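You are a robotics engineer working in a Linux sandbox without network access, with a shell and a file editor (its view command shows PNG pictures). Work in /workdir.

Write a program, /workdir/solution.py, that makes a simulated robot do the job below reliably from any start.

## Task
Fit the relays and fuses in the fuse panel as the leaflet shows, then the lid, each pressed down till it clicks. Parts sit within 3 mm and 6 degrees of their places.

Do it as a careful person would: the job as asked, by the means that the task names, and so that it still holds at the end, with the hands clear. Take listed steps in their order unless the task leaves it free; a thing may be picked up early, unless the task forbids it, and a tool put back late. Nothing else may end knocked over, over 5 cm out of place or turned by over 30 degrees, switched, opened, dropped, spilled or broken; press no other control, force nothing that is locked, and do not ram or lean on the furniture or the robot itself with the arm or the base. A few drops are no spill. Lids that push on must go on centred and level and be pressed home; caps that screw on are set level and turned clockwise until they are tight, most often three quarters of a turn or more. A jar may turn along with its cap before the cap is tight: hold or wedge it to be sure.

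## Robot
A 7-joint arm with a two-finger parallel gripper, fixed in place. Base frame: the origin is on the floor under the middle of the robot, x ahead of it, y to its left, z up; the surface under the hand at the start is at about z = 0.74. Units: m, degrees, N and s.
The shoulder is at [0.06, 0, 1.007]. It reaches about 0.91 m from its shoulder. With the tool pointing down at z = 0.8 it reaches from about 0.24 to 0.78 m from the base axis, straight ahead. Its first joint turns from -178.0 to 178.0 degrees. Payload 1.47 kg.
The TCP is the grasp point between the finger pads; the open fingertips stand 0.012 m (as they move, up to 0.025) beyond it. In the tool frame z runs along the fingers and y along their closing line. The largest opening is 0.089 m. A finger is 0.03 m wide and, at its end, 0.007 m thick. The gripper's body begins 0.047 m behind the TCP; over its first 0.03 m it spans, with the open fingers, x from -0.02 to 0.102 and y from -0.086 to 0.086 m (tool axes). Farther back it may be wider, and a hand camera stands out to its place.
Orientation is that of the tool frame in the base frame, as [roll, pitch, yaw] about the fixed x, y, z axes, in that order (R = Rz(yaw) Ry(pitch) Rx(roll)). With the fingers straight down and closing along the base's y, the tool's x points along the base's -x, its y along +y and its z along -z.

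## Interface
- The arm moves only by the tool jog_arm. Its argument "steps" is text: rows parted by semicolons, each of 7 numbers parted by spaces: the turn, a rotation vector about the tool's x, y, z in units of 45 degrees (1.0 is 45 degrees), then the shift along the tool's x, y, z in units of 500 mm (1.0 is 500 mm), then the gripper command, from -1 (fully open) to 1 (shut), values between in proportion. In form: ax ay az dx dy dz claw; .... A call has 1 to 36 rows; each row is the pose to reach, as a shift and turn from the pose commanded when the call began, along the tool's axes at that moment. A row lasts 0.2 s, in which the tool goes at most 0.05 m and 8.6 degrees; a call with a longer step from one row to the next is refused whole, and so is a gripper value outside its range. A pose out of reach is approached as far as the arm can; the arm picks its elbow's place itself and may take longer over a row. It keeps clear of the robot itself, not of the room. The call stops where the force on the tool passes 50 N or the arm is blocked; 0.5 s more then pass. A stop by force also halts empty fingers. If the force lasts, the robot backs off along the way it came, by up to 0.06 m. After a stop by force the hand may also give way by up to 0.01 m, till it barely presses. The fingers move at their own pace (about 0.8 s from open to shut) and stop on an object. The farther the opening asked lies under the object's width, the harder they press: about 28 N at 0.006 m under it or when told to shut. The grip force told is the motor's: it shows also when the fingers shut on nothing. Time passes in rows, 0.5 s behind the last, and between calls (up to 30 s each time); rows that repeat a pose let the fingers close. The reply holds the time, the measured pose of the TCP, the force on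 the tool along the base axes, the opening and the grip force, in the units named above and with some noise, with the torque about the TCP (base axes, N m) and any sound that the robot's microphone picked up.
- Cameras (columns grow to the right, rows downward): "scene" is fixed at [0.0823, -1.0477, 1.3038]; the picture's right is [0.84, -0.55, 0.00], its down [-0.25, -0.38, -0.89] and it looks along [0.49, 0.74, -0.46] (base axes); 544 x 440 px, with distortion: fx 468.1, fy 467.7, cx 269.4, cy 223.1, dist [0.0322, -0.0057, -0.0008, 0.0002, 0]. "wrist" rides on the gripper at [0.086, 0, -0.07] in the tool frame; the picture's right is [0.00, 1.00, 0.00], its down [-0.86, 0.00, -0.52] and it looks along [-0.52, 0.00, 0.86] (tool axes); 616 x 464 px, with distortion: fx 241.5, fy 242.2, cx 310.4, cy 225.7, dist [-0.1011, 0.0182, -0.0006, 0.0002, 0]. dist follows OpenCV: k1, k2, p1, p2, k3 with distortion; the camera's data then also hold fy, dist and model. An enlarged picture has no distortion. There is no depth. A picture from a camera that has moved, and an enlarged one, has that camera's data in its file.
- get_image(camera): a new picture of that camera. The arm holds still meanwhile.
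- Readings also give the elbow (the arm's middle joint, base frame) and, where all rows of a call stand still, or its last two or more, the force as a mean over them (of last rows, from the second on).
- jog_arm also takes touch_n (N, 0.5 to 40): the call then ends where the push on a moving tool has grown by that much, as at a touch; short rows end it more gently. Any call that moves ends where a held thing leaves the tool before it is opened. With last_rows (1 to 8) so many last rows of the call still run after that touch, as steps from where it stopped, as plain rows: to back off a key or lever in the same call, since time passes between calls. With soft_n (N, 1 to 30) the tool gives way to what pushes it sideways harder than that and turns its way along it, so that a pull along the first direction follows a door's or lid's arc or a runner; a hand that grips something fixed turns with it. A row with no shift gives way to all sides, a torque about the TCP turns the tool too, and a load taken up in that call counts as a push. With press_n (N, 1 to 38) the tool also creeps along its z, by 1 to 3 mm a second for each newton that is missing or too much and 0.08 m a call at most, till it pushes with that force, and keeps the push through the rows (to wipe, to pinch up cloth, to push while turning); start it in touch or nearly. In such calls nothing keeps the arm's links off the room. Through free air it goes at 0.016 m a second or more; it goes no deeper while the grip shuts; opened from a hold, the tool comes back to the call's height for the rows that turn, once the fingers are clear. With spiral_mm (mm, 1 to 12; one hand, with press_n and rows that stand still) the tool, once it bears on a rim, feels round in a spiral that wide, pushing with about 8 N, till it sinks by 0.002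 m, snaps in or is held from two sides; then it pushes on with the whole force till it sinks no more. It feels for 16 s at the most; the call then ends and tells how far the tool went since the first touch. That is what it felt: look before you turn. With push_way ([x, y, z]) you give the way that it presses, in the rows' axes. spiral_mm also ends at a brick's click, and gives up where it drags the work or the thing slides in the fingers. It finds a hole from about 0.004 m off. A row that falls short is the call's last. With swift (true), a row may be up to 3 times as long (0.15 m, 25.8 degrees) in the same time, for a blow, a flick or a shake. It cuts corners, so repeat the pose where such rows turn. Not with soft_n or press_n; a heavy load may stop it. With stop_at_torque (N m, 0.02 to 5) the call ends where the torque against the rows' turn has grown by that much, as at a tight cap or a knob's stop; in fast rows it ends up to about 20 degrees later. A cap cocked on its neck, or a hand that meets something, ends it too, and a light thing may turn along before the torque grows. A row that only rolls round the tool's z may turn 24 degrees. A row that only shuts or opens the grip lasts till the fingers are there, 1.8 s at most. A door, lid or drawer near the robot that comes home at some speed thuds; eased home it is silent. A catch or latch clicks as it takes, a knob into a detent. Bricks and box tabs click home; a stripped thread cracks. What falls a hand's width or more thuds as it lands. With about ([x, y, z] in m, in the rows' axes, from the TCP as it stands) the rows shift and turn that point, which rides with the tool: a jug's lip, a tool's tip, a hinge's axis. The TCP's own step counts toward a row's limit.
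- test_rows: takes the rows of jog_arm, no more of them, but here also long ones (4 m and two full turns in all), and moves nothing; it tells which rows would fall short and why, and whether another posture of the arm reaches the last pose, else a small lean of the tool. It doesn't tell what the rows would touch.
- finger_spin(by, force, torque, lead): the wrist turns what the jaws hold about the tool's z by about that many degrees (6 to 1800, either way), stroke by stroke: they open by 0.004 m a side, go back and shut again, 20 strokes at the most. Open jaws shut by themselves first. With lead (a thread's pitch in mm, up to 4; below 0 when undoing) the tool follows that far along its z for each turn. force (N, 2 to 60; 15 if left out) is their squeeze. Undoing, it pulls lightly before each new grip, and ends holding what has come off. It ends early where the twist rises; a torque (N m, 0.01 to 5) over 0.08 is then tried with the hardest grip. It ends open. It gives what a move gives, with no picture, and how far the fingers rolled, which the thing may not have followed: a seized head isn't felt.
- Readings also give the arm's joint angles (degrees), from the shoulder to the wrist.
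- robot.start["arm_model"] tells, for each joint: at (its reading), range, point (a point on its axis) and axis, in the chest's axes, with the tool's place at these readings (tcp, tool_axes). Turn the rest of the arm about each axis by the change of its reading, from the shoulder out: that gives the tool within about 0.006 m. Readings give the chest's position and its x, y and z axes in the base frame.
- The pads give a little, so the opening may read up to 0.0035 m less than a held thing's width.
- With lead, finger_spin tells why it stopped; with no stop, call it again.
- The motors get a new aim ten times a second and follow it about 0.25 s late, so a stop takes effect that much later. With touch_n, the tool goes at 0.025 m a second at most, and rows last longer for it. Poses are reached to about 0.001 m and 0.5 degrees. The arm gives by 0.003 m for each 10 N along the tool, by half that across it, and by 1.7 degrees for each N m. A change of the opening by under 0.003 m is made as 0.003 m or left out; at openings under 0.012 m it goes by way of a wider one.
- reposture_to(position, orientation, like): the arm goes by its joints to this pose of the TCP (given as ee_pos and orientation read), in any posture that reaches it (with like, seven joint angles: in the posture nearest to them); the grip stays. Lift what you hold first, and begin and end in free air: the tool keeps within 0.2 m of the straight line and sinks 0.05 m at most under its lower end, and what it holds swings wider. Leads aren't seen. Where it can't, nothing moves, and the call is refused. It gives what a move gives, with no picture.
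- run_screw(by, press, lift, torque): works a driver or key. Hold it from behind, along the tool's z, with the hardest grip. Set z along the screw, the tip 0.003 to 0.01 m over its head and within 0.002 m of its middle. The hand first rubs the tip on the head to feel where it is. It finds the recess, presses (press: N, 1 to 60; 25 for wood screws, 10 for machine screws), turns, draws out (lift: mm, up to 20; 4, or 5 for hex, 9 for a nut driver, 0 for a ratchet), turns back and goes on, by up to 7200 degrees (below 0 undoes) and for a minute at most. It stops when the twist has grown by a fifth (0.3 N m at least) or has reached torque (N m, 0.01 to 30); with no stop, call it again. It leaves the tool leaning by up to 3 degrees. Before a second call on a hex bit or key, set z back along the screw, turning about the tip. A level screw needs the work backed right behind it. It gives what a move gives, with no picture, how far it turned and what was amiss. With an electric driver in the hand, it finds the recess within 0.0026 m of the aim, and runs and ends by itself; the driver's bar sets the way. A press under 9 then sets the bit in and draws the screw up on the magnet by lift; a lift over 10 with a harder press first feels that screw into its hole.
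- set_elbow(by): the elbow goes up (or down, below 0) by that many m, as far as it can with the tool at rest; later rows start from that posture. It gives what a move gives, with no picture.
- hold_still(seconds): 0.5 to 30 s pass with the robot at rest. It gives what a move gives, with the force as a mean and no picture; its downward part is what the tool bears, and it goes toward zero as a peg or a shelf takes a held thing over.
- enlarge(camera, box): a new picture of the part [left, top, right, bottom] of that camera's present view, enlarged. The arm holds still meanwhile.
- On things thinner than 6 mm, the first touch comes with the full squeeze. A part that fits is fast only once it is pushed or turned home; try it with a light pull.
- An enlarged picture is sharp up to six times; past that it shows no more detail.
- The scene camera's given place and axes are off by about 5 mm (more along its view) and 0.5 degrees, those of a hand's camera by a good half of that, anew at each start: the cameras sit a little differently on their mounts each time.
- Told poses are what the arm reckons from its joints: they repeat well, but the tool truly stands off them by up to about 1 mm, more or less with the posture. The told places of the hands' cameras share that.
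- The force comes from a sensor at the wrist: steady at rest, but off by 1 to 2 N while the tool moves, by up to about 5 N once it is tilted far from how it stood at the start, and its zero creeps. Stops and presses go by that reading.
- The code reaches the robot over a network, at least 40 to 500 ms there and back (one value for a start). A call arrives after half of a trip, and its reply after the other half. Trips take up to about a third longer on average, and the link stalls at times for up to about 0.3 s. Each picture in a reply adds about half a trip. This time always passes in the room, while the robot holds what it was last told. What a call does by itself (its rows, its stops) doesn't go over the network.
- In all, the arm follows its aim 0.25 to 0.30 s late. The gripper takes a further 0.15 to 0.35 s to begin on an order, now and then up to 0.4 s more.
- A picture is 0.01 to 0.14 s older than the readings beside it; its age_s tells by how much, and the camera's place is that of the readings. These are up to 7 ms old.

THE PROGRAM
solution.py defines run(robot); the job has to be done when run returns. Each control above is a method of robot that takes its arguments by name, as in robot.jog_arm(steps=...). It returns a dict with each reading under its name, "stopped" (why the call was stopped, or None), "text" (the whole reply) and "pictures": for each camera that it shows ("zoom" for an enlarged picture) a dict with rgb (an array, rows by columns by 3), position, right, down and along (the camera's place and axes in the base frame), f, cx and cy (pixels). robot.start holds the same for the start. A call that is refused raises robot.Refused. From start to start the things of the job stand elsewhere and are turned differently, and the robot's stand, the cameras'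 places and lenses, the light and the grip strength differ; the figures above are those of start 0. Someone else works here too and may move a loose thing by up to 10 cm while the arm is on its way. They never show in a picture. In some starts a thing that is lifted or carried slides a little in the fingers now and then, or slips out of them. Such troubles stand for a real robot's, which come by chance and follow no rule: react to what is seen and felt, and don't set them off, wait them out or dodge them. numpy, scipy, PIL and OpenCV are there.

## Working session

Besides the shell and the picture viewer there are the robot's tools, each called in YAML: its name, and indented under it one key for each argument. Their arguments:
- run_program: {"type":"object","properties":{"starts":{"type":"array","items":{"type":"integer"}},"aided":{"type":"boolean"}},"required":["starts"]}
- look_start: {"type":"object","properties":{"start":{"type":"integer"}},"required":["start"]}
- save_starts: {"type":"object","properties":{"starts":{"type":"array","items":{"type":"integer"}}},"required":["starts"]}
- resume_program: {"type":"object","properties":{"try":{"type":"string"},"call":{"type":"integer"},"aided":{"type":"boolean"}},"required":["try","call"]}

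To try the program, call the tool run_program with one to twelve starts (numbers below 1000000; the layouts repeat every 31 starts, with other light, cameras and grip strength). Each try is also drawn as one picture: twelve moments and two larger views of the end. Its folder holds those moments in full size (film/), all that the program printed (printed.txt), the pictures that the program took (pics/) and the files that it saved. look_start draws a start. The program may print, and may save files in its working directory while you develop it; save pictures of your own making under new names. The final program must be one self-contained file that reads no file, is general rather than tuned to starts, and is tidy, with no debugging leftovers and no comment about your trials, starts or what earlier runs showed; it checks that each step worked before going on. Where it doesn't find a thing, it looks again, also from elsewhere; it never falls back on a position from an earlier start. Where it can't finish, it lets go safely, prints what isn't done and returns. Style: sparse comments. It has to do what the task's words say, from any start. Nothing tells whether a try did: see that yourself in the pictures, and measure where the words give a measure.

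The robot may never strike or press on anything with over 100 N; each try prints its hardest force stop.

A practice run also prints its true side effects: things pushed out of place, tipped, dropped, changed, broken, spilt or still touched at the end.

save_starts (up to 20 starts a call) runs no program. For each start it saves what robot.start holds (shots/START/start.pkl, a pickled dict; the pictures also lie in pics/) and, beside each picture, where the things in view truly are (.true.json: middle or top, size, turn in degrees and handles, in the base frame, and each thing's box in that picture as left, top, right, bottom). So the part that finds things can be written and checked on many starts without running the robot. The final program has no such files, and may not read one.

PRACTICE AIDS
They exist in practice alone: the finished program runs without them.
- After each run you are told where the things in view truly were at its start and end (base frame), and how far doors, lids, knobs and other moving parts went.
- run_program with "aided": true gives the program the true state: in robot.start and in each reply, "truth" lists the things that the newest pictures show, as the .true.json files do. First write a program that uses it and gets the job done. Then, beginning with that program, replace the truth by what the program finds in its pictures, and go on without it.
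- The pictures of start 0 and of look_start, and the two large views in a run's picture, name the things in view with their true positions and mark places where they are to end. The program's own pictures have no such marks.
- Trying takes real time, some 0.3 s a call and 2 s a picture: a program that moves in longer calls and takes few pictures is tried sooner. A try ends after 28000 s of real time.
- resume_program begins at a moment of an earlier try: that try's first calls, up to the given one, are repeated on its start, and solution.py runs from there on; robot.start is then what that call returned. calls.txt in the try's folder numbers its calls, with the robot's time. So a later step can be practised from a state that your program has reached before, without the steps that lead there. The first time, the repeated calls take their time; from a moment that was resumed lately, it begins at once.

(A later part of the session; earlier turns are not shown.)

```bash
cd /workdir && cat src/e_arm.py src/z_job.py
```

```text
# --------------------------------------------------------------------- arm

OPEN = 0.089


class Failed(Exception):
    """A step did not work."""


class Misfit(Failed):
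    """A thing did not go in."""


class Proud(Failed):
    """A thing went in, but not home."""


def straight(start, goal, step=0.03):
    distance, angle = gap(start, goal)
    count = int(np.ceil(max(distance / step, angle / 7, 1)))
    return [blend(start, goal, k / count) for k in range(1, count + 1)]


class Arm:
    def __init__(self, robot, room):
        self.robot, self.room = robot, room
        self.lens = robot.start["pictures"]["wrist"]
        self.load = None
        self.kinematics = Kinematics(robot.start)
        self.mount = np.eye(4)
        self.opening = OPEN
        self.clicked = False
        self.unreached = []
        self.note(robot.start)

    def note(self, reply):
        self.tool = pose(reply["ee_pos"], Rotation.from_euler("xyz", reply["orientation"], degrees=True).as_matrix())
        self.joints = np.radians(reply["joint angles"])
        self.force = np.array(reply.get("mean force", reply["ft_force"]), float)
        self.width, self.squeeze = reply["width"], reply["grip_force"]
        self.stopped, self.text = reply["stopped"], reply["text"]
        self.clicked |= any(sound in self.text.lower() for sound in ("snap", "click"))
        trace_reply(self, reply)  # DEV

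    @property
    def gripping(self):
        return self.squeeze > 4 and self.width > self.opening + 0.5 * MM

    def follow(self, path, **options):
        """One call through these poses, each a row."""
        claw = np.clip(1 - 2 * self.opening / OPEN, -1, 1)
        back = inverse(self.tool)
        rows = [[*np.degrees(rotvec(step[:3, :3])) / 45, *step[:3, 3] / 0.5, claw] for step in (back @ p for p in path)]
        steps = ";".join(" ".join(f"{v:.6f}" for v in row) for row in rows)
        self.note(self.robot.jog_arm(steps=steps, **options))

    def along(self, path, **options):
        """Through all these poses; tells whether it ran to its end."""
        for first in range(0, len(path), 22):
            self.follow(path[first:first + 22], **options)
            if self.stopped:
                return False
        return True

    def move(self, goal, step=0.03, rest=1, **options):
        return self.along(straight(self.tool, goal, step) + [goal] * rest, **options)

    def settle(self, goal):
        """A short move, made good once if it ends off."""
        self.move(goal, 0.01)
        distance, angle = gap(self.tool, goal)
        if distance > 0.8 * MM or angle > 0.6:
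            self.move(goal, 0.01)

    def rise(self, height, step=0.03):
        return self.move(shift(z=height) @ self.tool, step)

    def feel(self, way, force=2.5, step=2 * MM):
        """Move along `way` till something is touched; tells whether it was."""
        return not self.move(shift(*way) @ self.tool, step, rest=0, touch_n=force)

    def bear(self, force, path, **options):
        """Pushes straight down with a force, all along a path."""
        self.follow(path, press_n=force, push_way=(-self.tool[2, :3]).tolist(), **options)

    def press(self, forces):
        """Pushes harder and harder, giving way sideways, till a click; then takes the push off."""
        for force in forces:
            if self.clicked:
                break
            self.bear(min(force, 38), [self.tool] * 10, soft_n=1)
            if force > 38 and not self.clicked:
                self.rise((38 - force) * 0.7 * MM, MM)
            if self.stopped:
                break
        self.bear(2, [self.tool] * 16, soft_n=1)

    def grip(self, opening):
        self.opening = opening
        self.follow([self.tool])

    def open(self):
        if self.opening < OPEN:
            self.grip(OPEN)

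    def reposture(self, goal, joints):
        angles = Rotation.from_matrix(goal[:3, :3]).as_euler("xyz", degrees=True)
        try:
            self.note(self.robot.reposture_to(position=goal[:3, 3].tolist(), orientation=angles.tolist(),
                                              like=np.degrees(joints).tolist()))
        except self.robot.Refused:
            self.move(goal)

    def posture(self, goal, obstacles=None, spare=0):
        """The nearest joint angles for a pose that keep the forearm clear and `spare` degrees of room; or None."""
        if any(distance < 0.01 and angle < 5 for distance, angle in (gap(goal, other) for other in self.unreached)):
            return None
        found = [q for q in self.kinematics.postures(goal) if self.kinematics.room(q) > spare]
        for q in sorted(found, key=lambda q: np.abs(q - self.joints).max() + 10 * (self.kinematics.room(q) < 15)):
            if obstacles is None or self.arm_clearance(q, obstacles) > 5 * MM:
                return q
        return None

    def strain(self, goal):
        """How far the joints have to turn to reach a pose, and how near to their ends they come."""
        joints = self.posture(goal)
        return np.abs(joints - self.joints).max() + 0.1 * max(25 - self.kinematics.room(joints), 0)

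    def arm_clearance(self, joints, obstacles):
        points = self.kinematics.forward(joints)[1]
        links = np.array([link(points[3], points[5], 0.055), link(points[5], points[6], 0.04)])
        return min(separation(links, obstacles).min(), lowest(links[:1]).min() - TABLE)

    def lifted(self, tool):
        return lifted(tool, self.load)

    def route(self, stops, obstacles):
        """Poses that lead from posture to posture, or None if something is in the way."""
        path = [self.lifted(self.kinematics.forward(stops[0])[0])]
        for a, b in zip(stops, stops[1:]):
            count = int(np.ceil(np.degrees(np.abs(b - a).max()) / 1.5)) + 1
            last = None
            for q in np.linspace(a, b, count + 1)[1:]:
                tool = self.lifted(self.kinematics.forward(q)[0])
                distance, angle = gap(path[-1], tool)
                if last is not None and (distance > 0.035 or angle > 7):
                    path += straight(path[-1], last, 0.035)
                    if min(clearance(last, self.opening, obstacles, self.load), self.arm_clearance(q, obstacles)) < 4 * MM:
                        return None
                last = tool
            path += straight(path[-1], last, 0.035)
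        return path

    def lowered(self, path, obstacles):
        """A path no higher than need be, so that a load cannot fall far."""
        drops = np.zeros(len(path))
        for k, tool in enumerate(path):
            forearm = link(apply(tool, (0, 0, -0.2)), apply(tool, (0, 0, -0.28)), 0.06)
            body = np.r_[hand_boxes(tool, self.width, self.load), [forearm]]
            body[:, 2] -= 6 * MM
            while lowest(body).min() > TABLE + SKIM and separation(body, obstacles).min() > 15 * MM:
                body[:, 2] -= 6 * MM
                drops[k] += 6 * MM
        rows = np.arange(len(path))
        drops = (drops + 0.015 * np.maximum(np.abs(rows[:, None] - rows) - 2, 0)).min(1)
        return [shift(z=-drop) @ tool for drop, tool in zip(drops, path)]

    def at(self, goal):
        distance, angle = gap(self.tool, goal)
        return distance < 4 * MM and angle < 3

    def travel(self, goal):
        """Up, across and down to a pose that is free from above; a load stays as low as it may."""
        obstacles = self.room.boxes()
        top = self.lifted(goal)
        if not self.load and gap(self.lifted(self.tool), self.tool)[0] > 2 * MM:
            self.move(self.lifted(self.tool), rest=0)
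            self.check()
        end = self.posture(top, obstacles)
        if end is None:
            raise Failed("a pose is out of reach")
        bearing = heading(goal[:3, 3] + self.tool[:3, 3])
        detour = self.posture(turn(EZ, bearing) @ tool_down((0.42, 0, TABLE + 0.2), 0))
        path = self.route([self.joints, end], obstacles)
        if path is None and detour is not None:
            path = self.route([self.joints, detour, end], obstacles)
        if path is None:
            self.unreached.append(top)
            raise Failed("the way is blocked")
        path = [self.lifted(self.tool)] + path[1:-1]
        path += straight(path[-1], top, 0.04)
        if self.load:
            path = self.lowered(path, obstacles)
            trace("heights", np.array([lowest(hand_boxes(p, self.width, self.load)[-2:]).min() - TABLE for p in path])[::2] * 1e3)  # DEV
            self.move(path[0], rest=0)
            self.check()
        self.along([step for a, b in zip([self.tool] + path[1:], path[1:]) for step in straight(a, b, 0.045)] + path[-1:])
        self.check()
        drift = np.degrees(np.abs(self.joints - end).max())
        trace("travel", len(path), "drift", drift, np.degrees(self.joints))  # DEV
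        if drift > 25 + 10 * bool(self.load) or not self.at(path[-1]):
            self.move(self.lifted(self.tool), rest=0)
            self.reposture(top, end)
            self.check()
            if not self.at(top):
                self.unreached.append(top)
                raise Failed("the arm found no way")
        if gap(top, goal)[0] > MM:
            self.descend(goal)

    def descend(self, goal):
        if not self.move(goal, 0.005, touch_n=6):
            if self.load and not self.gripping:
                raise Failed(self.stopped)
            self.unreached.append(self.lifted(goal))
            self.move(self.lifted(self.tool))
            raise Failed("something is in the way")

    def check(self):
        if self.stopped:
            raise Failed(self.stopped)

    def screened(self, picture):
        view = View(picture, self.mount)
        tool = view.told @ inverse(CAMERA)
        view.screen(boxes(tool, hand_ranges(self.width - 1.6 * MM)[:6] + hand_ranges(self.width)[7:8]))
        return view

    def look(self):
        return self.screened(self.robot.get_image(camera="wrist")["pictures"]["wrist"])

    def zoom(self, point, radius):
        """An enlarged picture of what lies within `radius` of a point."""
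        lens = View(self.lens, self.mount)
        lens.told = self.tool @ CAMERA
        ball = np.asarray(point) + radius * np.r_[np.eye(3), -np.eye(3)] @ lens.camera[:3, :3].T
        pixels = lens.project(ball)
        half = np.maximum((pixels.max(0) - pixels.min(0)) / lens.size, 1 / 6).max() * lens.size / 2
        half = np.minimum(half, lens.size / 2)
        middle = np.clip(lens.project(np.asarray(point)), half, lens.size - half)
        box = [int(round(v)) for v in (*(middle - half), *(middle + half))]
        return self.screened(self.robot.enlarge(camera="wrist", box=box)["pictures"]["zoom"])


def aimed(point, distance, yaw, lean, above=0):
    """The tool pose at which the camera sees a point from a distance, so many degrees above its axis."""
    tool = tool_down((0, 0, 0), yaw, lean)
    return shift(*(np.asarray(point) - apply(tool @ CAMERA @ turn(EX, above), (0, 0, distance)))) @ tool


# --------------------------------------------------------------------- job

class Job:
    def __init__(self, robot):
        self.room = Room()
        self.arm = Arm(robot, self.room)
        self.eyes = Eyes(self.arm, self.room)
        self.planner = Planner(self.arm, self.room)
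        self.hands = Hands(self.arm, self.room, self.eyes, self.planner)
        self.todo = STEPS + [("lid", 0)]
        self.thing = None

    def plan(self, kind):
        """The next move toward seating a thing of this kind: the thing, the grip and the action."""
        room = self.room
        things = [Lid(room.things["lid"])] if kind in room.things else [part for part in room.parts if part.kind == kind]
        if not things:
            raise Failed(f"no {name_of(kind)} is to be seen")
        things = [thing for thing in things if room.over("panel", thing.place[:3, 3], 0.01)] or things
        plans = [(thing, *plan) for thing in things if (plan := self.planner.grip_for(thing))]
        if not plans:
            raise Failed(f"the {name_of(kind)} cannot be gripped")
        return min(plans, key=lambda plan: ACTIONS.index(plan[2]))

    def advance(self, kind, index):
        """Makes one move; tells whether the thing is seated by it."""
        hands = self.hands
        self.thing = None
        snap(self)  # DEV
        self.thing, grip, action = self.plan(kind)
        trace("PLAN", kind, action, show(self.thing.place), "grip", show(grip.tool), grip.span, grip.opening, grip.way)  # DEV
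        if action == "drag":
            hands.drag(self.thing, grip)
        else:
            hands.take(self.thing, grip)
        if action == "seat":
            hands.seat(self.thing.sockets[index])
            self.room.remove(self.thing)
            self.room.seated.append(self.thing)
            return True
        if action == "stand":
            hands.stand()
            return False
        if action == "lay":
            hands.lay()
        elif action == "move":
            hands.put_down()
        if not self.eyes.review(self.thing):
            self.eyes.search()
        return False

    def recover(self, trouble, thorough):
        """Frees the hand and finds out where things are now."""
        thing = self.thing
        if self.hands.thing:
            self.hands.put_down()
            if isinstance(trouble, Misfit) and thing.upright and thing.sockets is RELAY_SOCKETS:
                thing.place = thing.place @ turn(EZ, 90)
        if isinstance(trouble, Proud):
            return
        if thorough:
            self.arm.unreached.clear()
            self.eyes.search(afresh=True)
        elif thing is None or not self.eyes.review(thing):
            self.eyes.search()

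    def fit(self, kind, index):
        """Seats one thing, through as many moves and mishaps as that takes."""
        self.arm.unreached.clear()
        troubles, trouble = [], None
        for _ in range(30):
            try:
                if trouble:
                    self.recover(trouble, troubles.count(str(trouble)) % 3 == 0)
                trouble = None
                if self.advance(kind, index):
                    return
            except (Failed, self.arm.robot.Refused) as mishap:
                trace("TROUBLE", mishap)  # DEV
                print("trouble:", kind, mishap)  # DEV
                trouble = mishap
                troubles.append(str(mishap))
                if len(troubles) == 14 or troubles.count(str(mishap)) == 7:
                    raise
        raise Failed(f"the {name_of(kind)} does not come upright")

    def work(self):
        self.eyes.survey()
        while self.todo:
            self.fit(*self.todo[0])
            self.todo.pop(0)
            if len(self.todo) > 1:
                self.eyes.watch("panel")

    def withdraw(self):
        if self.hands.thing:
            self.hands.put_down()
        self.arm.move(shift(z=0.08) @ self.arm.lifted(self.arm.tool))


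def run(robot):
    robot = counted(robot)  # DEV
    job = Job(robot)
    try:
        job.work()
    except (Failed, robot.Refused) as trouble:
        print(f"Stopped: {trouble}. Not fitted: {', '.join(name_of(kind) for kind, _ in job.todo)}.")
    job.withdraw()
    trace("END", job.todo)  # DEV
```

```bash
cd /workdir && cat src/f_finding.py src/g_parts.py
```

```text
# ----------------------------------------------------------------- finding

class Plan:
    """A view laid flat on a level plane: rows run along x, columns along y."""

    CELL = 3 * MM

    def __init__(self, view, height):
        x, y = np.arange(0.15, 1.0, self.CELL), np.arange(-0.9, 0.9, self.CELL)
        self.points = np.stack(np.broadcast_arrays(x[:, None], y[None], height), -1)
        self.eye = view.camera[:3, 3]
        seen = apply(inverse(view.camera), self.points)
        pixels = view.pixels(seen)
        self.valid = view.inside(pixels, 2) & (seen[..., 2] > 0.55 * np.linalg.norm(seen, axis=2))
        self.valid &= ~self.covered(view.screens, 4)
        self.log = np.log(view.colours(pixels) + 8)

    def covered(self, screens, margin):
        """Which cells show these things, or lie within so many cells of that."""
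        out = np.zeros(self.valid.shape, bool)
        rays = self.points[self.valid] - self.eye
        points = self.eye + rays * (TABLE - self.eye[2]) / rays[:, 2:]
        for row in screens:
            out[self.valid] |= behind(row[None], self.eye, points)
        return cv2.dilate(out.astype(np.uint8), np.ones((2 * margin + 1,) * 2)) > 0

    def match(self, tone, layers, yaws, count):
        """The poses at which a pattern, given as (x range, y range, value) in mm, agrees best with the plan."""
        image = self.log @ np.array(tone)
        image = np.where(self.valid, image, np.median(image[self.valid])).astype(np.float32)
        half = int(max(np.hypot(np.abs(x).max(), np.abs(y).max()) for x, y, _ in layers) * MM / self.CELL) + 1
        ticks = np.arange(-half, half + 1) * self.CELL / MM
        grid = np.stack(np.broadcast_arrays(ticks[:, None], ticks[None], 0), -1)
        best, turns = np.full(image.shape, -np.inf), np.zeros(image.shape)
        for yaw in yaws:
            u, v, _ = np.moveaxis(apply(turn(EZ, -yaw), grid), -1, 0)
            pattern, used = np.zeros(u.shape, np.float32), np.zeros(u.shape, np.float32)
            for x, y, value in layers:
                inside = (u > x[0]) & (u < x[1]) & (v > y[0]) & (v < y[1])
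                pattern[inside], used[inside] = value, 1
            pattern = (pattern - pattern.sum() / used.sum()) * used
            used /= used.sum()
            spread = np.sqrt(np.maximum(cv2.filter2D(image ** 2, -1, used) - cv2.filter2D(image, -1, used) ** 2, 0))
            score = cv2.filter2D(image, -1, pattern * used) / (spread + 0.05) / np.sqrt((pattern ** 2 * used).sum())
            turns[score > best] = yaw
            best = np.maximum(best, score)
        return [pose(self.points[at]) @ turn(EZ, turns[at])
                for _, at in peaks(best * self.valid, 0.03 / self.CELL, 0.3)[:count]]


def peaks(image, apart, least):
    """Local maxima with their indices, the highest first."""
    size = 2 * int(apart / 2) + 1
    image = image.astype(np.float32)
    tops = np.argwhere((image >= cv2.dilate(image, np.ones((size, size)))) & (image > least))
    found = []
    for at in sorted(map(tuple, tops), key=lambda at: -image[at]):
        if all(np.hypot(at[0] - b[0], at[1] - b[1]) > apart for _, b in found):
            found.append((float(image[at]), at))
    return found


def fit_level(view, shape, place, span=8, angles=(-3, 0, 3), height=0.001):
    """Fits a thing that stands level near a pose; gives the fit and the pose."""
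    middle = place[:3, 3]
    guesses = [sweep(view, shape, about(middle, turn(EZ, a)) @ place, (EX, EY), span, max(span / 10, 1), 200)
               for a in angles]
    place = max(guesses, key=lambda g: g[0])[1]
    fit = Fit(lambda x: [(view, shape, about(middle, slide(x)) @ place)], (0.003, 0.003, 0.04, height))
    return fit, about(middle, slide(fit.x)) @ place


def plain(x, y, value, margin=15):
    return [((-x - margin, x + margin), (-y - margin, y + margin), 0), ((-x, x), (-y, y), value)]


class Fixture:
    """How a large thing looks: a rough pattern of one tone at some height, and its edges."""

    def __init__(self, shape, pattern, tone, height, yaws, frames=(np.eye(4),), count=2, span=8):
        self.shape, self.pattern, self.tone, self.height = shape, pattern, tone, TABLE + height
        self.yaws, self.frames, self.count, self.span = yaws, frames, count, span

    def find(self, view, screens):
        """Fits, as (fit, pose), at the places where the pattern shows."""
        plan = Plan(view, self.height)
        plan.valid &= ~plan.covered(screens, 1)
        if plan.valid.sum() < 500:
            return []
        return [fit_level(view, self.shape, place @ frame, self.span)
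                for place in plan.match(self.tone, self.pattern, self.yaws, self.count) for frame in self.frames]


GREY, WOOD = (0.33, 0.34, 0.33), (2, 0, -2)
FIXTURES = {
    "leaflet": Fixture(LEAFLET, [((-24, 21), (-250, 250), 0), ((0, 21), (-214, 214), 1)], GREY, 0,
                       range(-45, 46, 3), (turn(EY, -63),), span=20),
    "panel": Fixture(PANEL, plain(56, 110, -1) + [((x - 5, x + 5), (-105, 105), 0.6) for x in (-49.5, 3.5)],
                     GREY, DECK_HEIGHT, range(0, 360, 5)),
    "fuse rack": Fixture(FUSE_RACK, plain(60, 95, 1), WOOD, RACK_HEIGHT, range(0, 180, 5), (np.eye(4), HALF_TURN)),
    "relay rack": Fixture(RELAY_RACK, plain(25, 145, 1), WOOD, RACK_HEIGHT, range(0, 180, 5)),
    "lid": Fixture(LID, plain(9, 32, -1), GREY, 68 * MM, range(0, 180, 6), (shift(z=-68 * MM),), count=4)}


def fit_free(view, shape, place):
    """Fits a level thing, allowing for a camera that is somewhat off."""
    place = fit_level(view, shape, place, 10, (-1.5, 0, 1.5), 0.004)[1]
    fit = Fit(lambda x: [(view, shape, place @ twist(x))], (0.003, 0.003, 0.004, 0.015, 0.015, 0.015))
    return fit, place @ twist(fit.x)


def calibrate(sightings):
    """The camera's true mount and the panel's pose, from views of the panel and its fitted poses."""
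    marks = np.array([(x, y, 0) for x in (-45, 35) for y in (-90, 0, 90)]) * MM
    first = sightings[0][1]
    start = pose((*first[:2, 3], TABLE + DECK_HEIGHT)) @ turn(EZ, heading(first[:3, 0]))
    spread = np.array([0.004] * 3 + [0.01] * 3 + [0.02, 0.02, 0.05, 0.0003])

    def misses(x):
        out = [x]
        x = x * spread
        for view, place in sightings:
            seen = apply(inverse(view.camera) @ place, marks)
            model = apply(inverse(view.told @ twist(x)) @ start @ slide(x[6:]), marks)
            out.append((model[:, :2] * seen[:, 2:] / model[:, 2:] - seen[:, :2]).ravel() / (0.6 * MM))
        return np.concatenate(out)

    best = least_squares(misses, np.zeros(10))
    trace("calibrate rms", 0.6 * np.sqrt(np.mean(best.fun[10:] ** 2)))  # DEV
    return twist(best.x * spread), start @ slide((best.x * spread)[6:])


# ------------------------------------------------------------- loose parts

def local_median(image, known, size):
    """The median round each cell, with unknown cells filled in from the known ones."""
    weight = known.astype(np.float32)[..., None]
    blurred = cv2.GaussianBlur(np.dstack([image * weight, weight]), (0, 0), size / 2)
    filled = np.where(known[..., None], image, blurred[..., :3] / (blurred[..., 3:] + 1e-9))
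    return cv2.medianBlur(np.clip((filled - 2) * 70, 0, 255).astype(np.uint8), size) / 70 + 2


def oddness(view, room):
    """How much each spot of the table and the racks differs from its surroundings, and how well it is seen."""
    plan = Plan(view, TABLE + RACK_HEIGHT)
    known = plan.valid & ~plan.covered(grown(room.large_boxes(), 2 * MM), 1)
    change = plan.log - local_median(plan.log, known, 31)
    for name in {"fuse rack", "relay rack"} & set(room.things):
        x, y, _ = np.abs(np.moveaxis(apply(inverse(room.things[name]), plan.points), -1, 0)) / MM
        top = (x < RANGES[name][0][0][1] - 3) & (y < RANGES[name][0][1][1] - 3) & plan.valid
        top &= ~plan.covered(room.large_boxes(name), 1)
        if top.any():
            change[top] = (cv2.medianBlur(plan.log, 3) - np.median(plan.log[top], axis=0))[top]
            known |= top
    light = change.mean(2)
    odd = np.minimum(np.abs(light) + 1.5 * np.linalg.norm(change - light[..., None], axis=2), 0.5)
    seen = cv2.GaussianBlur(known.astype(np.float32), (0, 0), 2.7)
    return cv2.GaussianBlur((odd * known).astype(np.float32), (0, 0), 2.7), seen, plan.points


def spots_to_see(views, room, least=0.07):
    """Places where something small seems to lie, as (score, point), the plainest first."""
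    odd, seen, points = zip(*(oddness(view, room) for view in views))
    score = sum(odd) / (sum(seen) + 0.25)
    clutter = cv2.medianBlur(np.clip(score * 400, 0, 255).astype(np.uint8), 41) / 400
    score -= 1.5 * clutter
    radius = np.linalg.norm(points[0][..., :2], axis=2)
    x, y, _ = np.abs(np.moveaxis(apply(inverse(room.things["panel"]), points[0]), -1, 0))
    score *= (radius > 0.25) * (radius < 0.95) * np.where((x < 0.34) & (y < 0.64), 1, 0.5)
    return [(value, points[0][at]) for value, at in peaks(score, 0.024 / Plan.CELL, least)]


def rest_poses(part, spot, room):
    """The ways a part can rest near a spot, as (pose, how far to search in mm)."""
    level, rolls = TABLE, (0,) if part.fuse else (0, 90)
    found = []
    for name, seats in (("fuse rack", RACK_SLOTS), ("relay rack", RACK_PAIRS)):
        rack = room.things[name]
        if part.fuse == (name == "fuse rack"):
            found += [(rack @ seat, 3) for seat in seats if np.linalg.norm((rack @ seat)[:2, 3] - spot[:2]) < 0.03]
        if room.over(name, spot):
            level += RACK_HEIGHT
    found += [(shift(z=level - TABLE) @ part.laid(spot, yaw, roll), 15) for yaw in range(0, 360, 10) for roll in rolls]
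    ends = [shift(z=part.height) @ turn(EX, 180)]
    if not part.fuse:
        ends.append(shift(z=part.blade))
    elif level > TABLE:
        ends.append(np.eye(4))
    found += [(shift(*spot[:2], level) @ turn(EZ, yaw) @ end, 15) for yaw in range(0, 180, 10) for end in ends]
    return found


def fit_part(view, part, place, tilt=0.004):
    """Fits a part near a pose; `tilt` is how far it may be off level."""
    middle = apply(place, (0, 0, part.height / 2))
    spread = (0.002, 0.002, 0.0003 + 0.02 * tilt, tilt, tilt, 0.08)
    fit = Fit(lambda x: [(view, part.shape, about(middle, twist(x)) @ place)], spread, (2.0, 1.3, 0.8, 0.5, 0.4))
    return fit, about(middle, twist(fit.x)) @ place


def likely_poses(view, part, poses):
    """Fits at the best of these poses, as (fit, pose); those with a short search are always tried."""
    guesses = [(*sweep(view, part.shape, place, (EX, EY), span, 1.5, 70), span) for place, span in poses]
    guesses.sort(key=lambda g: -g[0])
    return [fit_part(view, part, place) for rank, (_, place, span) in enumerate(guesses) if rank < 4 or span < 10]


def body_colours(view, part, low, high):
    """The colours on those faces of a part that the camera sees, between two heights in mm."""
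    a, b = 0.7 * part.half
    eye = apply(inverse(part.place), view.camera[:3, 3])
    ticks = np.linspace(-1, 1, 7)
    u, z = (v.ravel() for v in np.meshgrid(ticks, np.linspace(low, high, 7) * MM))
    if abs(eye[0]) / part.half[0] > abs(eye[1]) / part.half[1]:
        points = np.c_[0 * u + np.sign(eye[0]) * part.half[0], b * u, z]
    else:
        points = np.c_[a * u, 0 * u + np.sign(eye[1]) * part.half[1], z]
    return view.colours(view.project(apply(part.place, points))) + 2


def kind_of(view, part, grey):
    """The kind that a fitted shape has by its colours, and whether they suit that shape."""
    body, base = body_colours(view, part, 9, 19), body_colours(view, part, 1.5, 4.5)
    tint = np.median(body, axis=0) / grey
    hue = np.degrees(np.arctan2(3 ** 0.5 * (tint[1] - tint[2]), 2 * tint[0] - tint[1] - tint[2]))
    colour = min(HUES, key=lambda name: abs(wrap(hue - HUES[name])))
    saturation = np.ptp(tint) / tint.max()
    ring = view.colours(view.project([part.middle + apply(turn(EZ, a), 0.036 * EX) for a in range(0, 360, 6)]))
    light = np.median(body.mean(1)) / np.sqrt(np.median(ring.mean(1)) * grey.mean())
    shine = np.percentile(body.mean(1), 80) / np.median(base.mean(1))
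    view.features = hue % 360, saturation, light, shine  # DEV
    if part.fuse:
        return (colour, saturation > 0.2) if colour in FUSES else ("blue", False)
    if part.kind == "flasher":
        return "flasher", saturation < 0.35 and shine > 1.35
    if saturation > 0.3:
        return "purple", colour == "purple"
    return "white" if light > 1.0 else "black", shine < 1.5


def judge(view, blank, grey, refit):
    """A fitted shape as the kind of part that its colours show: (score, fit, part)."""
    kind, suits = kind_of(view, blank, grey)
    part = Part(kind, blank.place)
    fit, part.place = refit(part)
    fit.features = view.features  # DEV
    return fit.evidence - 30 * (not suits) - 6 * (abs(part.place[2, 0]) > 0.7), fit, part


def identify(view, spot, room, grey, expected=None):
    """The likeliest part to rest near a spot, as (score, fit, part)."""
    found = []
    for family in FAMILIES:
        blank = Part(family, None)
        poses = rest_poses(blank, spot, room)
        if expected is not None and expected.fuse == blank.fuse:
            poses.append((expected.place, 6))
        for _, blank.place in likely_poses(view, blank, poses):
            score, fit, part = judge(view, blank, grey, lambda part: fit_part(view, part, part.place))
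            found.append((score - 100 * (not room.holds(part)), fit, part))
    view.found = [(round(s), p.kind, round(f.support, 2), round(p.place[2, 2]), np.round(f.features, 2)) for s, f, p in sorted(found, key=lambda f: -f[0])]  # DEV
    return max(found, key=lambda option: option[0])


# ------------------------------------------------------ parts in any pose

def stances(count, rolls):
    """Evenly spread ways in which a thing may be turned."""
    for k in range(count):
        slant = np.degrees(np.arccos(1 - (2 * k + 1) / count))
        yield from (turn(EZ, 137.5 * k) @ turn(EY, slant) @ turn(EZ, roll + 7 * k) for roll in rolls)


def fit_loose(views, thing, place, reaches):
    """Fits a thing to several views at once, each of which may be a little off."""
    middle = apply(place, thing.pivot)
    ways = [view.crosswise(middle) for view in views]

    def scene(x):
        moved = about(middle, twist(x)) @ place
        return [(view, thing.shape, pose(x[6 + 2 * k:8 + 2 * k] @ ways[k]) @ moved) for k, view in enumerate(views)]

    fit = Fit(scene, [0.003] * 3 + [0.12] * 3 + [0.0002] * 2 * len(views), reaches)
    return fit, about(middle, twist(fit.x)) @ place


def any_poses(views, thing, spot, turns, span=16):
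    """Fits of a thing that lies somehow within `span` mm of a spot, as (fit, pose), the best first."""
    ticks = np.arange(-span, span + 1, 2.0)
    offsets = np.array([o for o in itertools.product(ticks, repeat=3) if np.linalg.norm(o) <= span])
    ways = [view.crosswise(spot) for view in views]
    flats = [np.unique(2 * np.round(offsets @ way.T / 2), axis=0, return_inverse=True) for way in ways]
    guesses = []
    for turned in turns:
        place = pose(spot) @ turned @ pose(-thing.pivot)
        scores = sum(edge_scores(view, thing.shape, place, way, flat, 2, 50)[index.ravel()]
                     for view, way, (flat, index) in zip(views, ways, flats))
        guesses.append((scores.max(), pose(offsets[scores.argmax()] * MM) @ place))
    guesses.sort(key=lambda guess: -guess[0])
    fits = [fit_loose(views, thing, place, (3, 2, 1.3, 0.8)) for _, place in guesses[:40]]
    fits.sort(key=lambda found: -found[0].evidence)
    fits = [fit_loose(views, thing, place, (1.5, 1, 0.7, 0.5, 0.4)) for _, place in fits[:12]]
    return sorted(fits, key=lambda found: -found[0].evidence)


def make_out(views, spot, families, room, grey):
    """The part that several views show near a spot, however it leans; or None."""
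    found = []
    for family in families:
        blank = Part(family, None)
        for _, blank.place in any_poses(views, blank, spot, stances(110, range(0, 180, 20))):
            view = max(views, key=lambda view: len(Outline(view, blank.shape, blank.place).points))
            score, fit, part = judge(view, blank, grey, lambda part: fit_loose(views, part, part.place, (0.6, 0.4)))
            if room.holds(part):
                found.append((score, fit, part))
    found.sort(key=lambda option: -option[0])
    trace("make_out", spot * 1e3, [(round(s), p.kind, round(f.support, 2), round(p.place[2, 2], 2)) for s, f, p in found[:3]], found and (found[0][1].features, truly(found[0][2].place, found[0][2])))  # DEV
    for k, view in enumerate(views): keep(f"study{k}", view, *[(p.kind, p.place) for _, _, p in found[:1]], spot=spot, families=families, room=plain_room(room), grey=grey, truth=truth_now())  # DEV
    return next((part for score, fit, part in found[:1] if score > 15 * len(views) and fit.support > 0.55), None)


def new_edges(view, before, height):
    """Where a picture has edges that an earlier one from nearly the same place has not, from 0 to 1."""
    grid = np.stack(np.meshgrid(*map(np.arange, view.size)), -1)
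    pixels = before.project(view.on_plane(grid, height)).reshape(grid.shape)
    new, old = (np.dstack(np.gradient(np.log(cv2.GaussianBlur(image, (0, 0), 1.4) + 15), axis=(0, 1)))
                for image in (view.rgb, before.colours(pixels)))
    unlike = np.min([np.linalg.norm(new - np.roll(old, step, (0, 1)), axis=2)
                     for step in itertools.product((-1, 0, 1), repeat=2)], 0)
    strength = np.linalg.norm(new, axis=2)
    fresh = np.minimum(strength, 1.5 * unlike - 0.5 * strength) / (0.008 + 2 * np.median(unlike))
    return cv2.medianBlur((np.clip(fresh - 1, 0, 1) * before.inside(pixels, 2)).astype(np.float32), 5)


def changed_spots(views, masks, place, ranges):
    """Points in a box round which these views show new edges, the plainest first."""
    points = apply(place, np.stack(np.meshgrid(*(np.arange(*span, 3) for span in ranges)), -1) * MM).reshape(-1, 3)
    shares = []
    for view, mask in zip(views, masks):
        blur = 15 * MM * view.focal[0] / np.linalg.norm(place[:3, 3] - view.camera[:3, 3])
        pixels = view.project(points)
        shares.append(cv2.GaussianBlur(mask, (0, 0), blur, borderType=cv2.BORDER_CONSTANT)[tuple(np.clip(pixels, 0, view.size - 1).astype(int).T[::-1])])
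    score = np.mean(shares, 0) + np.median(shares, 0) + np.min(shares, 0)
    spots = []
    while score.max() > 0.12 and len(spots) < 2:
        spots.append(points[score.argmax()])
        trace("changed", spots[-1] * 1e3, score.max())  # DEV
        score[np.linalg.norm((points - spots[-1])[:, :2], axis=1) < 0.03] = 0
    return spots
```

```bash
cd /workdir && cat src/h_eyes.py
```

```text
# ----------------------------------------------------------------- looking

OUTLOOKS = [[(0.6, 0), (0.6, -25), (0.6, -50), (0.6, 22), (0.6, 44)],
            [(0.45, 62), (0.42, 37), (0.4, 11), (0.4, -12), (0.42, -37), (0.45, -62)],
            [(0.7, -55), (0.7, -33), (0.66, -10), (0.66, 10), (0.7, 32), (0.65, 55)]]
CATCHES = {"panel": ((-80, 81), (-135, 136), (-30, 50)), "lid": ((-60, 61), (-114, 115), (63, 90))}


class Eyes:
    """Finds the things of the job with the wrist camera."""

    def __init__(self, arm, room):
        self.arm, self.room = arm, room
        self.grey = np.ones(3)
        self.rounds = 0
        self.before, self.bare = {}, []

    def overviews(self):
        """Pictures of the whole table, each time from other places."""
        arm, views = self.arm, []
        arm.open()
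        for radius, bearing in OUTLOOKS[self.rounds % len(OUTLOOKS)]:
            try:
                arm.travel(aimed(apply(turn(EZ, bearing), (radius, 0, TABLE)), 0.42, bearing, 33))
            except Failed:
                continue
            views.append(arm.look())
            keep("over", views[-1])  # DEV
        self.rounds += 1
        return views

    def go_over(self, point, distance, without, turned, leaning):
        """Brings the camera to where it has a free, slanting view of a point, about so turned and leaning."""
        arm = self.arm
        arm.open()
        obstacles = self.room.boxes()
        screens = self.room.large_boxes(without)
        rim = point + np.array([(x, y, 0) for x in (-0.018, 0.018) for y in (-0.018, 0.018)])
        options = []
        for lean, swing in itertools.product((4, 14, 24, 38, 50, -8, -18), range(-120, 121, 30)):
            tool = aimed(point, distance, heading(point) + swing, lean, 10)
            hidden = behind(screens, (tool @ CAMERA)[:3, 3], rim).sum()
            options.append((abs(lean - leaning) + 0.15 * abs(swing - turned) + 15 * hidden, arm.lifted(tool)))
        for _, tool in sorted(options, key=lambda option: option[0]):
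            if clearance(tool, OPEN, obstacles) > 0.01 and arm.posture(tool, obstacles, 10) is not None:
                return arm.travel(tool)
        raise Failed("there is no place to look from")

    def zoom(self, point, radius, without=None):
        """An enlarged picture, with what is known to hide things in it."""
        view = self.arm.zoom(point, radius)
        view.screen(grown(self.room.large_boxes(without, "panel"), -MM),
                    *(boxes(part.place, part.ranges) for part in self.room.seated))
        if "panel" in self.room.things:
            panel = self.room.things["panel"]
            view.screen(grown(boxes(panel, RANGES["panel"][:2]), -MM), boxes(panel, RIMS))
        return view

    def close_up(self, point, radius, distance=0.22, without=None, turned=0, leaning=4):
        """An enlarged picture of a point from nearby, or None."""
        try:
            self.go_over(point, distance, without, turned, leaning)
        except Failed:
            return None
        return self.zoom(point, radius, without)

    def around(self, point, radius, distance=0.22, without=None):
        """Pictures of a point from three sides."""
        views = [self.close_up(point, radius, distance, without, *side) for side in ((-60, -8), (0, 50), (60, -8))]
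        return [view for view in views if view]

    def drift(self, view, name):
        """The move that brings the panel or the fuse rack to where this view shows it."""
        place = self.room.things[name]
        fit = Fit(lambda x: [(view, FIXTURES[name].shape, place @ slide(x))], (0.002, 0.002, 0.005, 1e-6))
        trace("drift", show(slide(fit.x)), fit.support, fit.seen)  # DEV
        keep("drift", view, (name.upper().replace(" ", "_"), place @ slide(fit.x)))  # DEV
        return place @ slide(fit.x) @ inverse(place) if fit.support > 0.5 and fit.seen > 25 else np.eye(4)

    def recheck(self, thing):
        """Makes sure from here that a thing is still in its place, and refines that place."""
        view = self.zoom(apply(thing.place, thing.pivot), 0.8 * thing.radius, thing.kind)
        if thing.kind == "lid":
            fit, place = fit_level(view, LID, thing.place, 5, height=0.0003)
        else:
            fit, place = fit_part(view, thing, sweep(view, thing.shape, thing.place, (EX, EY), 5, 0.7)[1])
        distance, angle = gap(place, thing.place)
        trace("recheck", thing.name, fit.support, fit.evidence, show(inverse(thing.place) @ place), thing.kind == "lid" or (kind_of(view, Part(thing.kind, place), self.grey), np.round(view.features, 2)))  # DEV
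        keep("recheck", view, (thing.kind, place))  # DEV
        if fit.support < (0.55 if thing.kind == "lid" or thing.level == TABLE else 0.45) or distance > 5 * MM or angle > 8:
            raise Failed(f"the {thing.name} is not where it was")
        thing.place = place

    def confirm(self, name, place, turned=0):
        """Looks closely at a large thing; tells whether it is there."""
        fixture = FIXTURES[name]
        middle = np.r_[place[:2, 3], fixture.height]
        view = self.close_up(middle, 0.15, 0.27, name, turned)
        if not view:
            return False
        fit, place = fit_level(view, fixture.shape, place, height=0.0003)
        trace("confirm", name, fit.support, fit.evidence, show(place))  # DEV
        keep("confirm", view, (name.upper().replace(" ", "_"), place))  # DEV
        if fit.support > 0.6 and fit.evidence > 30:
            self.room.things[name] = place
            return True
        return False

    def candidates(self, name, views):
        """Where a large thing may stand, the likeliest place first."""
        screens = grown(self.room.large_boxes(name), 4 * MM)
        fits = sorted((f for view in views for f in FIXTURES[name].find(view, screens)), key=lambda f: -f[0].evidence)
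        places = []
        for fit, place in fits:
            if fit.support > 0.45 and all(np.dot(gap(place, other), (200, 0.1)) > 2 for other in places):
                places.append(place)
        return places[:4]

    def calibrate(self, place):
        """Finds the camera's mount from several views of the panel; tells whether the panel is there."""
        arm, sightings = self.arm, []
        for yaw, lean, distance in ((0, 33, 0.42), (90, 30, 0.24), (0, 10, 0.2), (-90, 0, 0.2), (-150, 0, 0.22)):
            try:
                arm.travel(aimed(place[:3, 3], distance, yaw, lean))
            except Failed:
                continue
            view = arm.zoom(place[:3, 3], 0.12)
            fit, seen = fit_free(view, PANEL, place)
            trace("cal", fit.support, fit.seen)  # DEV
            keep("cal", view, ("PANEL", seen))  # DEV
            if fit.support > 0.7:
                sightings.append((view, seen))
            elif not sightings:
                break
        if len(sightings) >= 3:
            arm.mount, self.room.things["panel"] = calibrate(sightings)
            trace("mount", show(arm.mount), "panel", show(self.room.things["panel"]))  # DEV
        return len(sightings) >= 3

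    def find_things(self, names):
        """Finds large things; gives the last overviews."""
        things = self.room.things
        for name in names:
            things.pop(name, None)
        for _ in OUTLOOKS:
            views = self.overviews()
            for name in [name for name in names if name not in things]:
                for view in views:
                    view.mount = self.arm.mount
                for place in self.candidates(name, views):
                    if name == "leaflet":
                        things[name] = place
                    if name in things or (self.calibrate(place) if name == "panel" else self.confirm(name, place)):
                        break
                if "panel" in names and name == "panel" and name not in things:
                    break
            if all(name in things for name in names):
                break
        return views

    def balance(self, views):
        """Takes the table's colour for grey."""
        plans = [Plan(view, TABLE) for view in views]
        screens = self.room.large_boxes()
        cells = [plan.log[plan.valid & ~plan.covered(screens, 3) & (np.abs(plan.points[..., 1]) < 0.5)] for plan in plans]
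        self.grey = np.exp(np.median(np.concatenate(cells), axis=0)) - 6

    def study(self, spot, views=None, families=None):
        """A missing part that lies near a spot in whatever pose, or None."""
        views = views or self.around(spot, 0.055)
        families = families or sorted({family_of(kind) for kind in self.missing()})
        return make_out(views, spot, families, self.room, self.grey) if len(views) > 1 else None

    def examine(self, spot, expected=None, turned=0):
        """The part at a spot, from a close look, and from more of them if it is in doubt; or None."""
        view = self.close_up(spot, 0.05, turned=turned)
        if not view:
            return None
        score, fit, part = identify(view, spot, self.room, self.grey, expected)
        trace("examine", spot * 1e3, show(part.place), [f[:4] for f in view.found[:3]], view.found[0][4], truly(part.place, part))  # DEV
        keep("examine", view, (part.kind, part.place), spot=spot, grey=self.grey, things=dict(self.room.things))  # DEV
        if score > 15 and fit.support > 0.75:
            return part
        other = score > 10 and self.study(part.middle, families=FAMILIES[:1] if part.fuse else FAMILIES[1:])
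        return other or (part if score > 15 and fit.support > 0.6 else None)

    def watch(self, name):
        """Takes pictures of the panel or the lid, by which a part that falls on it can be told later."""
        place = self.room.things[name]
        top = apply(place, (0, 0, np.mean(CATCHES[name][2]) * MM))
        self.before[name] = place, top, self.around(top, 0.135, 0.27, name)

    def find_strays(self, name):
        """Looks for missing parts where the panel or the lid has changed since it was watched."""
        place, top, earlier = self.before[name]
        views, masks = [], []
        self.arm.open()
        for before in earlier:
            try:
                self.arm.travel(before.told @ inverse(CAMERA))
            except Failed:
                continue
            views.append(self.zoom(top, 0.135))
            masks.append(new_edges(views[-1], before, top[2]))
            keep(f"before{len(views)}", before); keep(f"after{len(views)}", views[-1], top=top, place=place, name=name)  # DEV
            views[-1].heed = cv2.dilate(masks[-1], np.ones((5, 5)))
        for spot in changed_spots(views, masks, place, CATCHES[name]) if views else ():
            if self.missing() and not self.known(spot, 0.015):
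                self.note(self.study(spot, views) or not self.room.over(name, spot) and self.examine(spot))

    def known(self, point, distance=0.022):
        return any(np.linalg.norm(part.middle[:2] - point[:2]) < distance for part in self.room.parts)

    def note(self, part):
        if part and not self.known(part.middle, 0.006):
            self.room.parts.append(part)

    def review(self, thing):
        """Looks closely where a thing should be and notes what is there; tells whether it was found."""
        room = self.room
        room.remove(thing)
        if thing.kind == "lid":
            return any(self.confirm("lid", shift(z=TABLE - thing.place[2, 3]) @ thing.place, turned) for turned in (0, 90))
        count = len(room.parts)
        if room.over("panel", thing.middle, 0.01):
            self.find_strays("panel")
        else:
            spot = np.minimum(thing.middle, (1, 1, TABLE + 0.035))
            self.note(self.examine(spot, thing) or self.examine(spot, thing, 90))
        found = [part for part in room.parts[count:] if part.kind == thing.kind]
        for part in found:
            if part.upright and thing.upright and not part.fuse:
                rolls = [part.place, part.place @ turn(EZ, 90)]
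                part.place = max(rolls, key=lambda place: abs(place[:3, 0] @ thing.place[:3, 0]))
        return bool(found)

    def missing(self):
        """The kinds of parts whose places are not known."""
        kinds = [kind for kind, _ in STEPS]
        for part in self.room.parts + self.room.seated:
            if part.kind in kinds:
                kinds.remove(part.kind)
        return kinds

    def find_parts(self, views):
        """Looks closely at each spot that stands out in these overviews, till no part is missing."""
        spots = spots_to_see(views, self.room)[:32]
        trace("spots", [(round(v, 2), *(p[:2] * 1e3).round().astype(int).tolist()) for v, p in spots if not self.known(p)])  # DEV
        spots.sort(key=lambda found: any(np.linalg.norm(found[1] - other) < 0.01 for other in self.bare))
        for _, spot in spots:
            if self.missing() and not self.known(spot):
                self.note(self.examine(spot))
                if not self.known(spot):
                    self.bare.append(spot)
        for spot in [spot for _, spot in spots if not self.known(spot)][:2]:
            if self.missing():
                self.note(self.study(spot))

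    def search(self, afresh=False):
        """Looks for what is missing; if that fails, or `afresh`, it trusts no loose part's place."""
        room = self.room
        for attempt in range(len(OUTLOOKS) + 1):
            if afresh:
                room.parts = []
            for name in CATCHES:
                if self.missing() and (afresh or attempt == 0):
                    self.find_strays(name)
            lid = room.things.get("lid")
            if self.missing() or lid is None:
                views = self.find_things(("lid",))
                if lid is not None:
                    room.things.setdefault("lid", lid)
                self.find_parts(views)
            if not self.missing():
                return
            afresh = attempt == 1

    def survey(self):
        views = self.find_things(FIXTURES)
        if len(self.room.things) < len(FIXTURES):
            raise Failed("not found: " + ", ".join(name for name in FIXTURES if name not in self.room.things))
        self.balance(views)
        for name in CATCHES:
            self.watch(name)
        self.find_parts(views)
```

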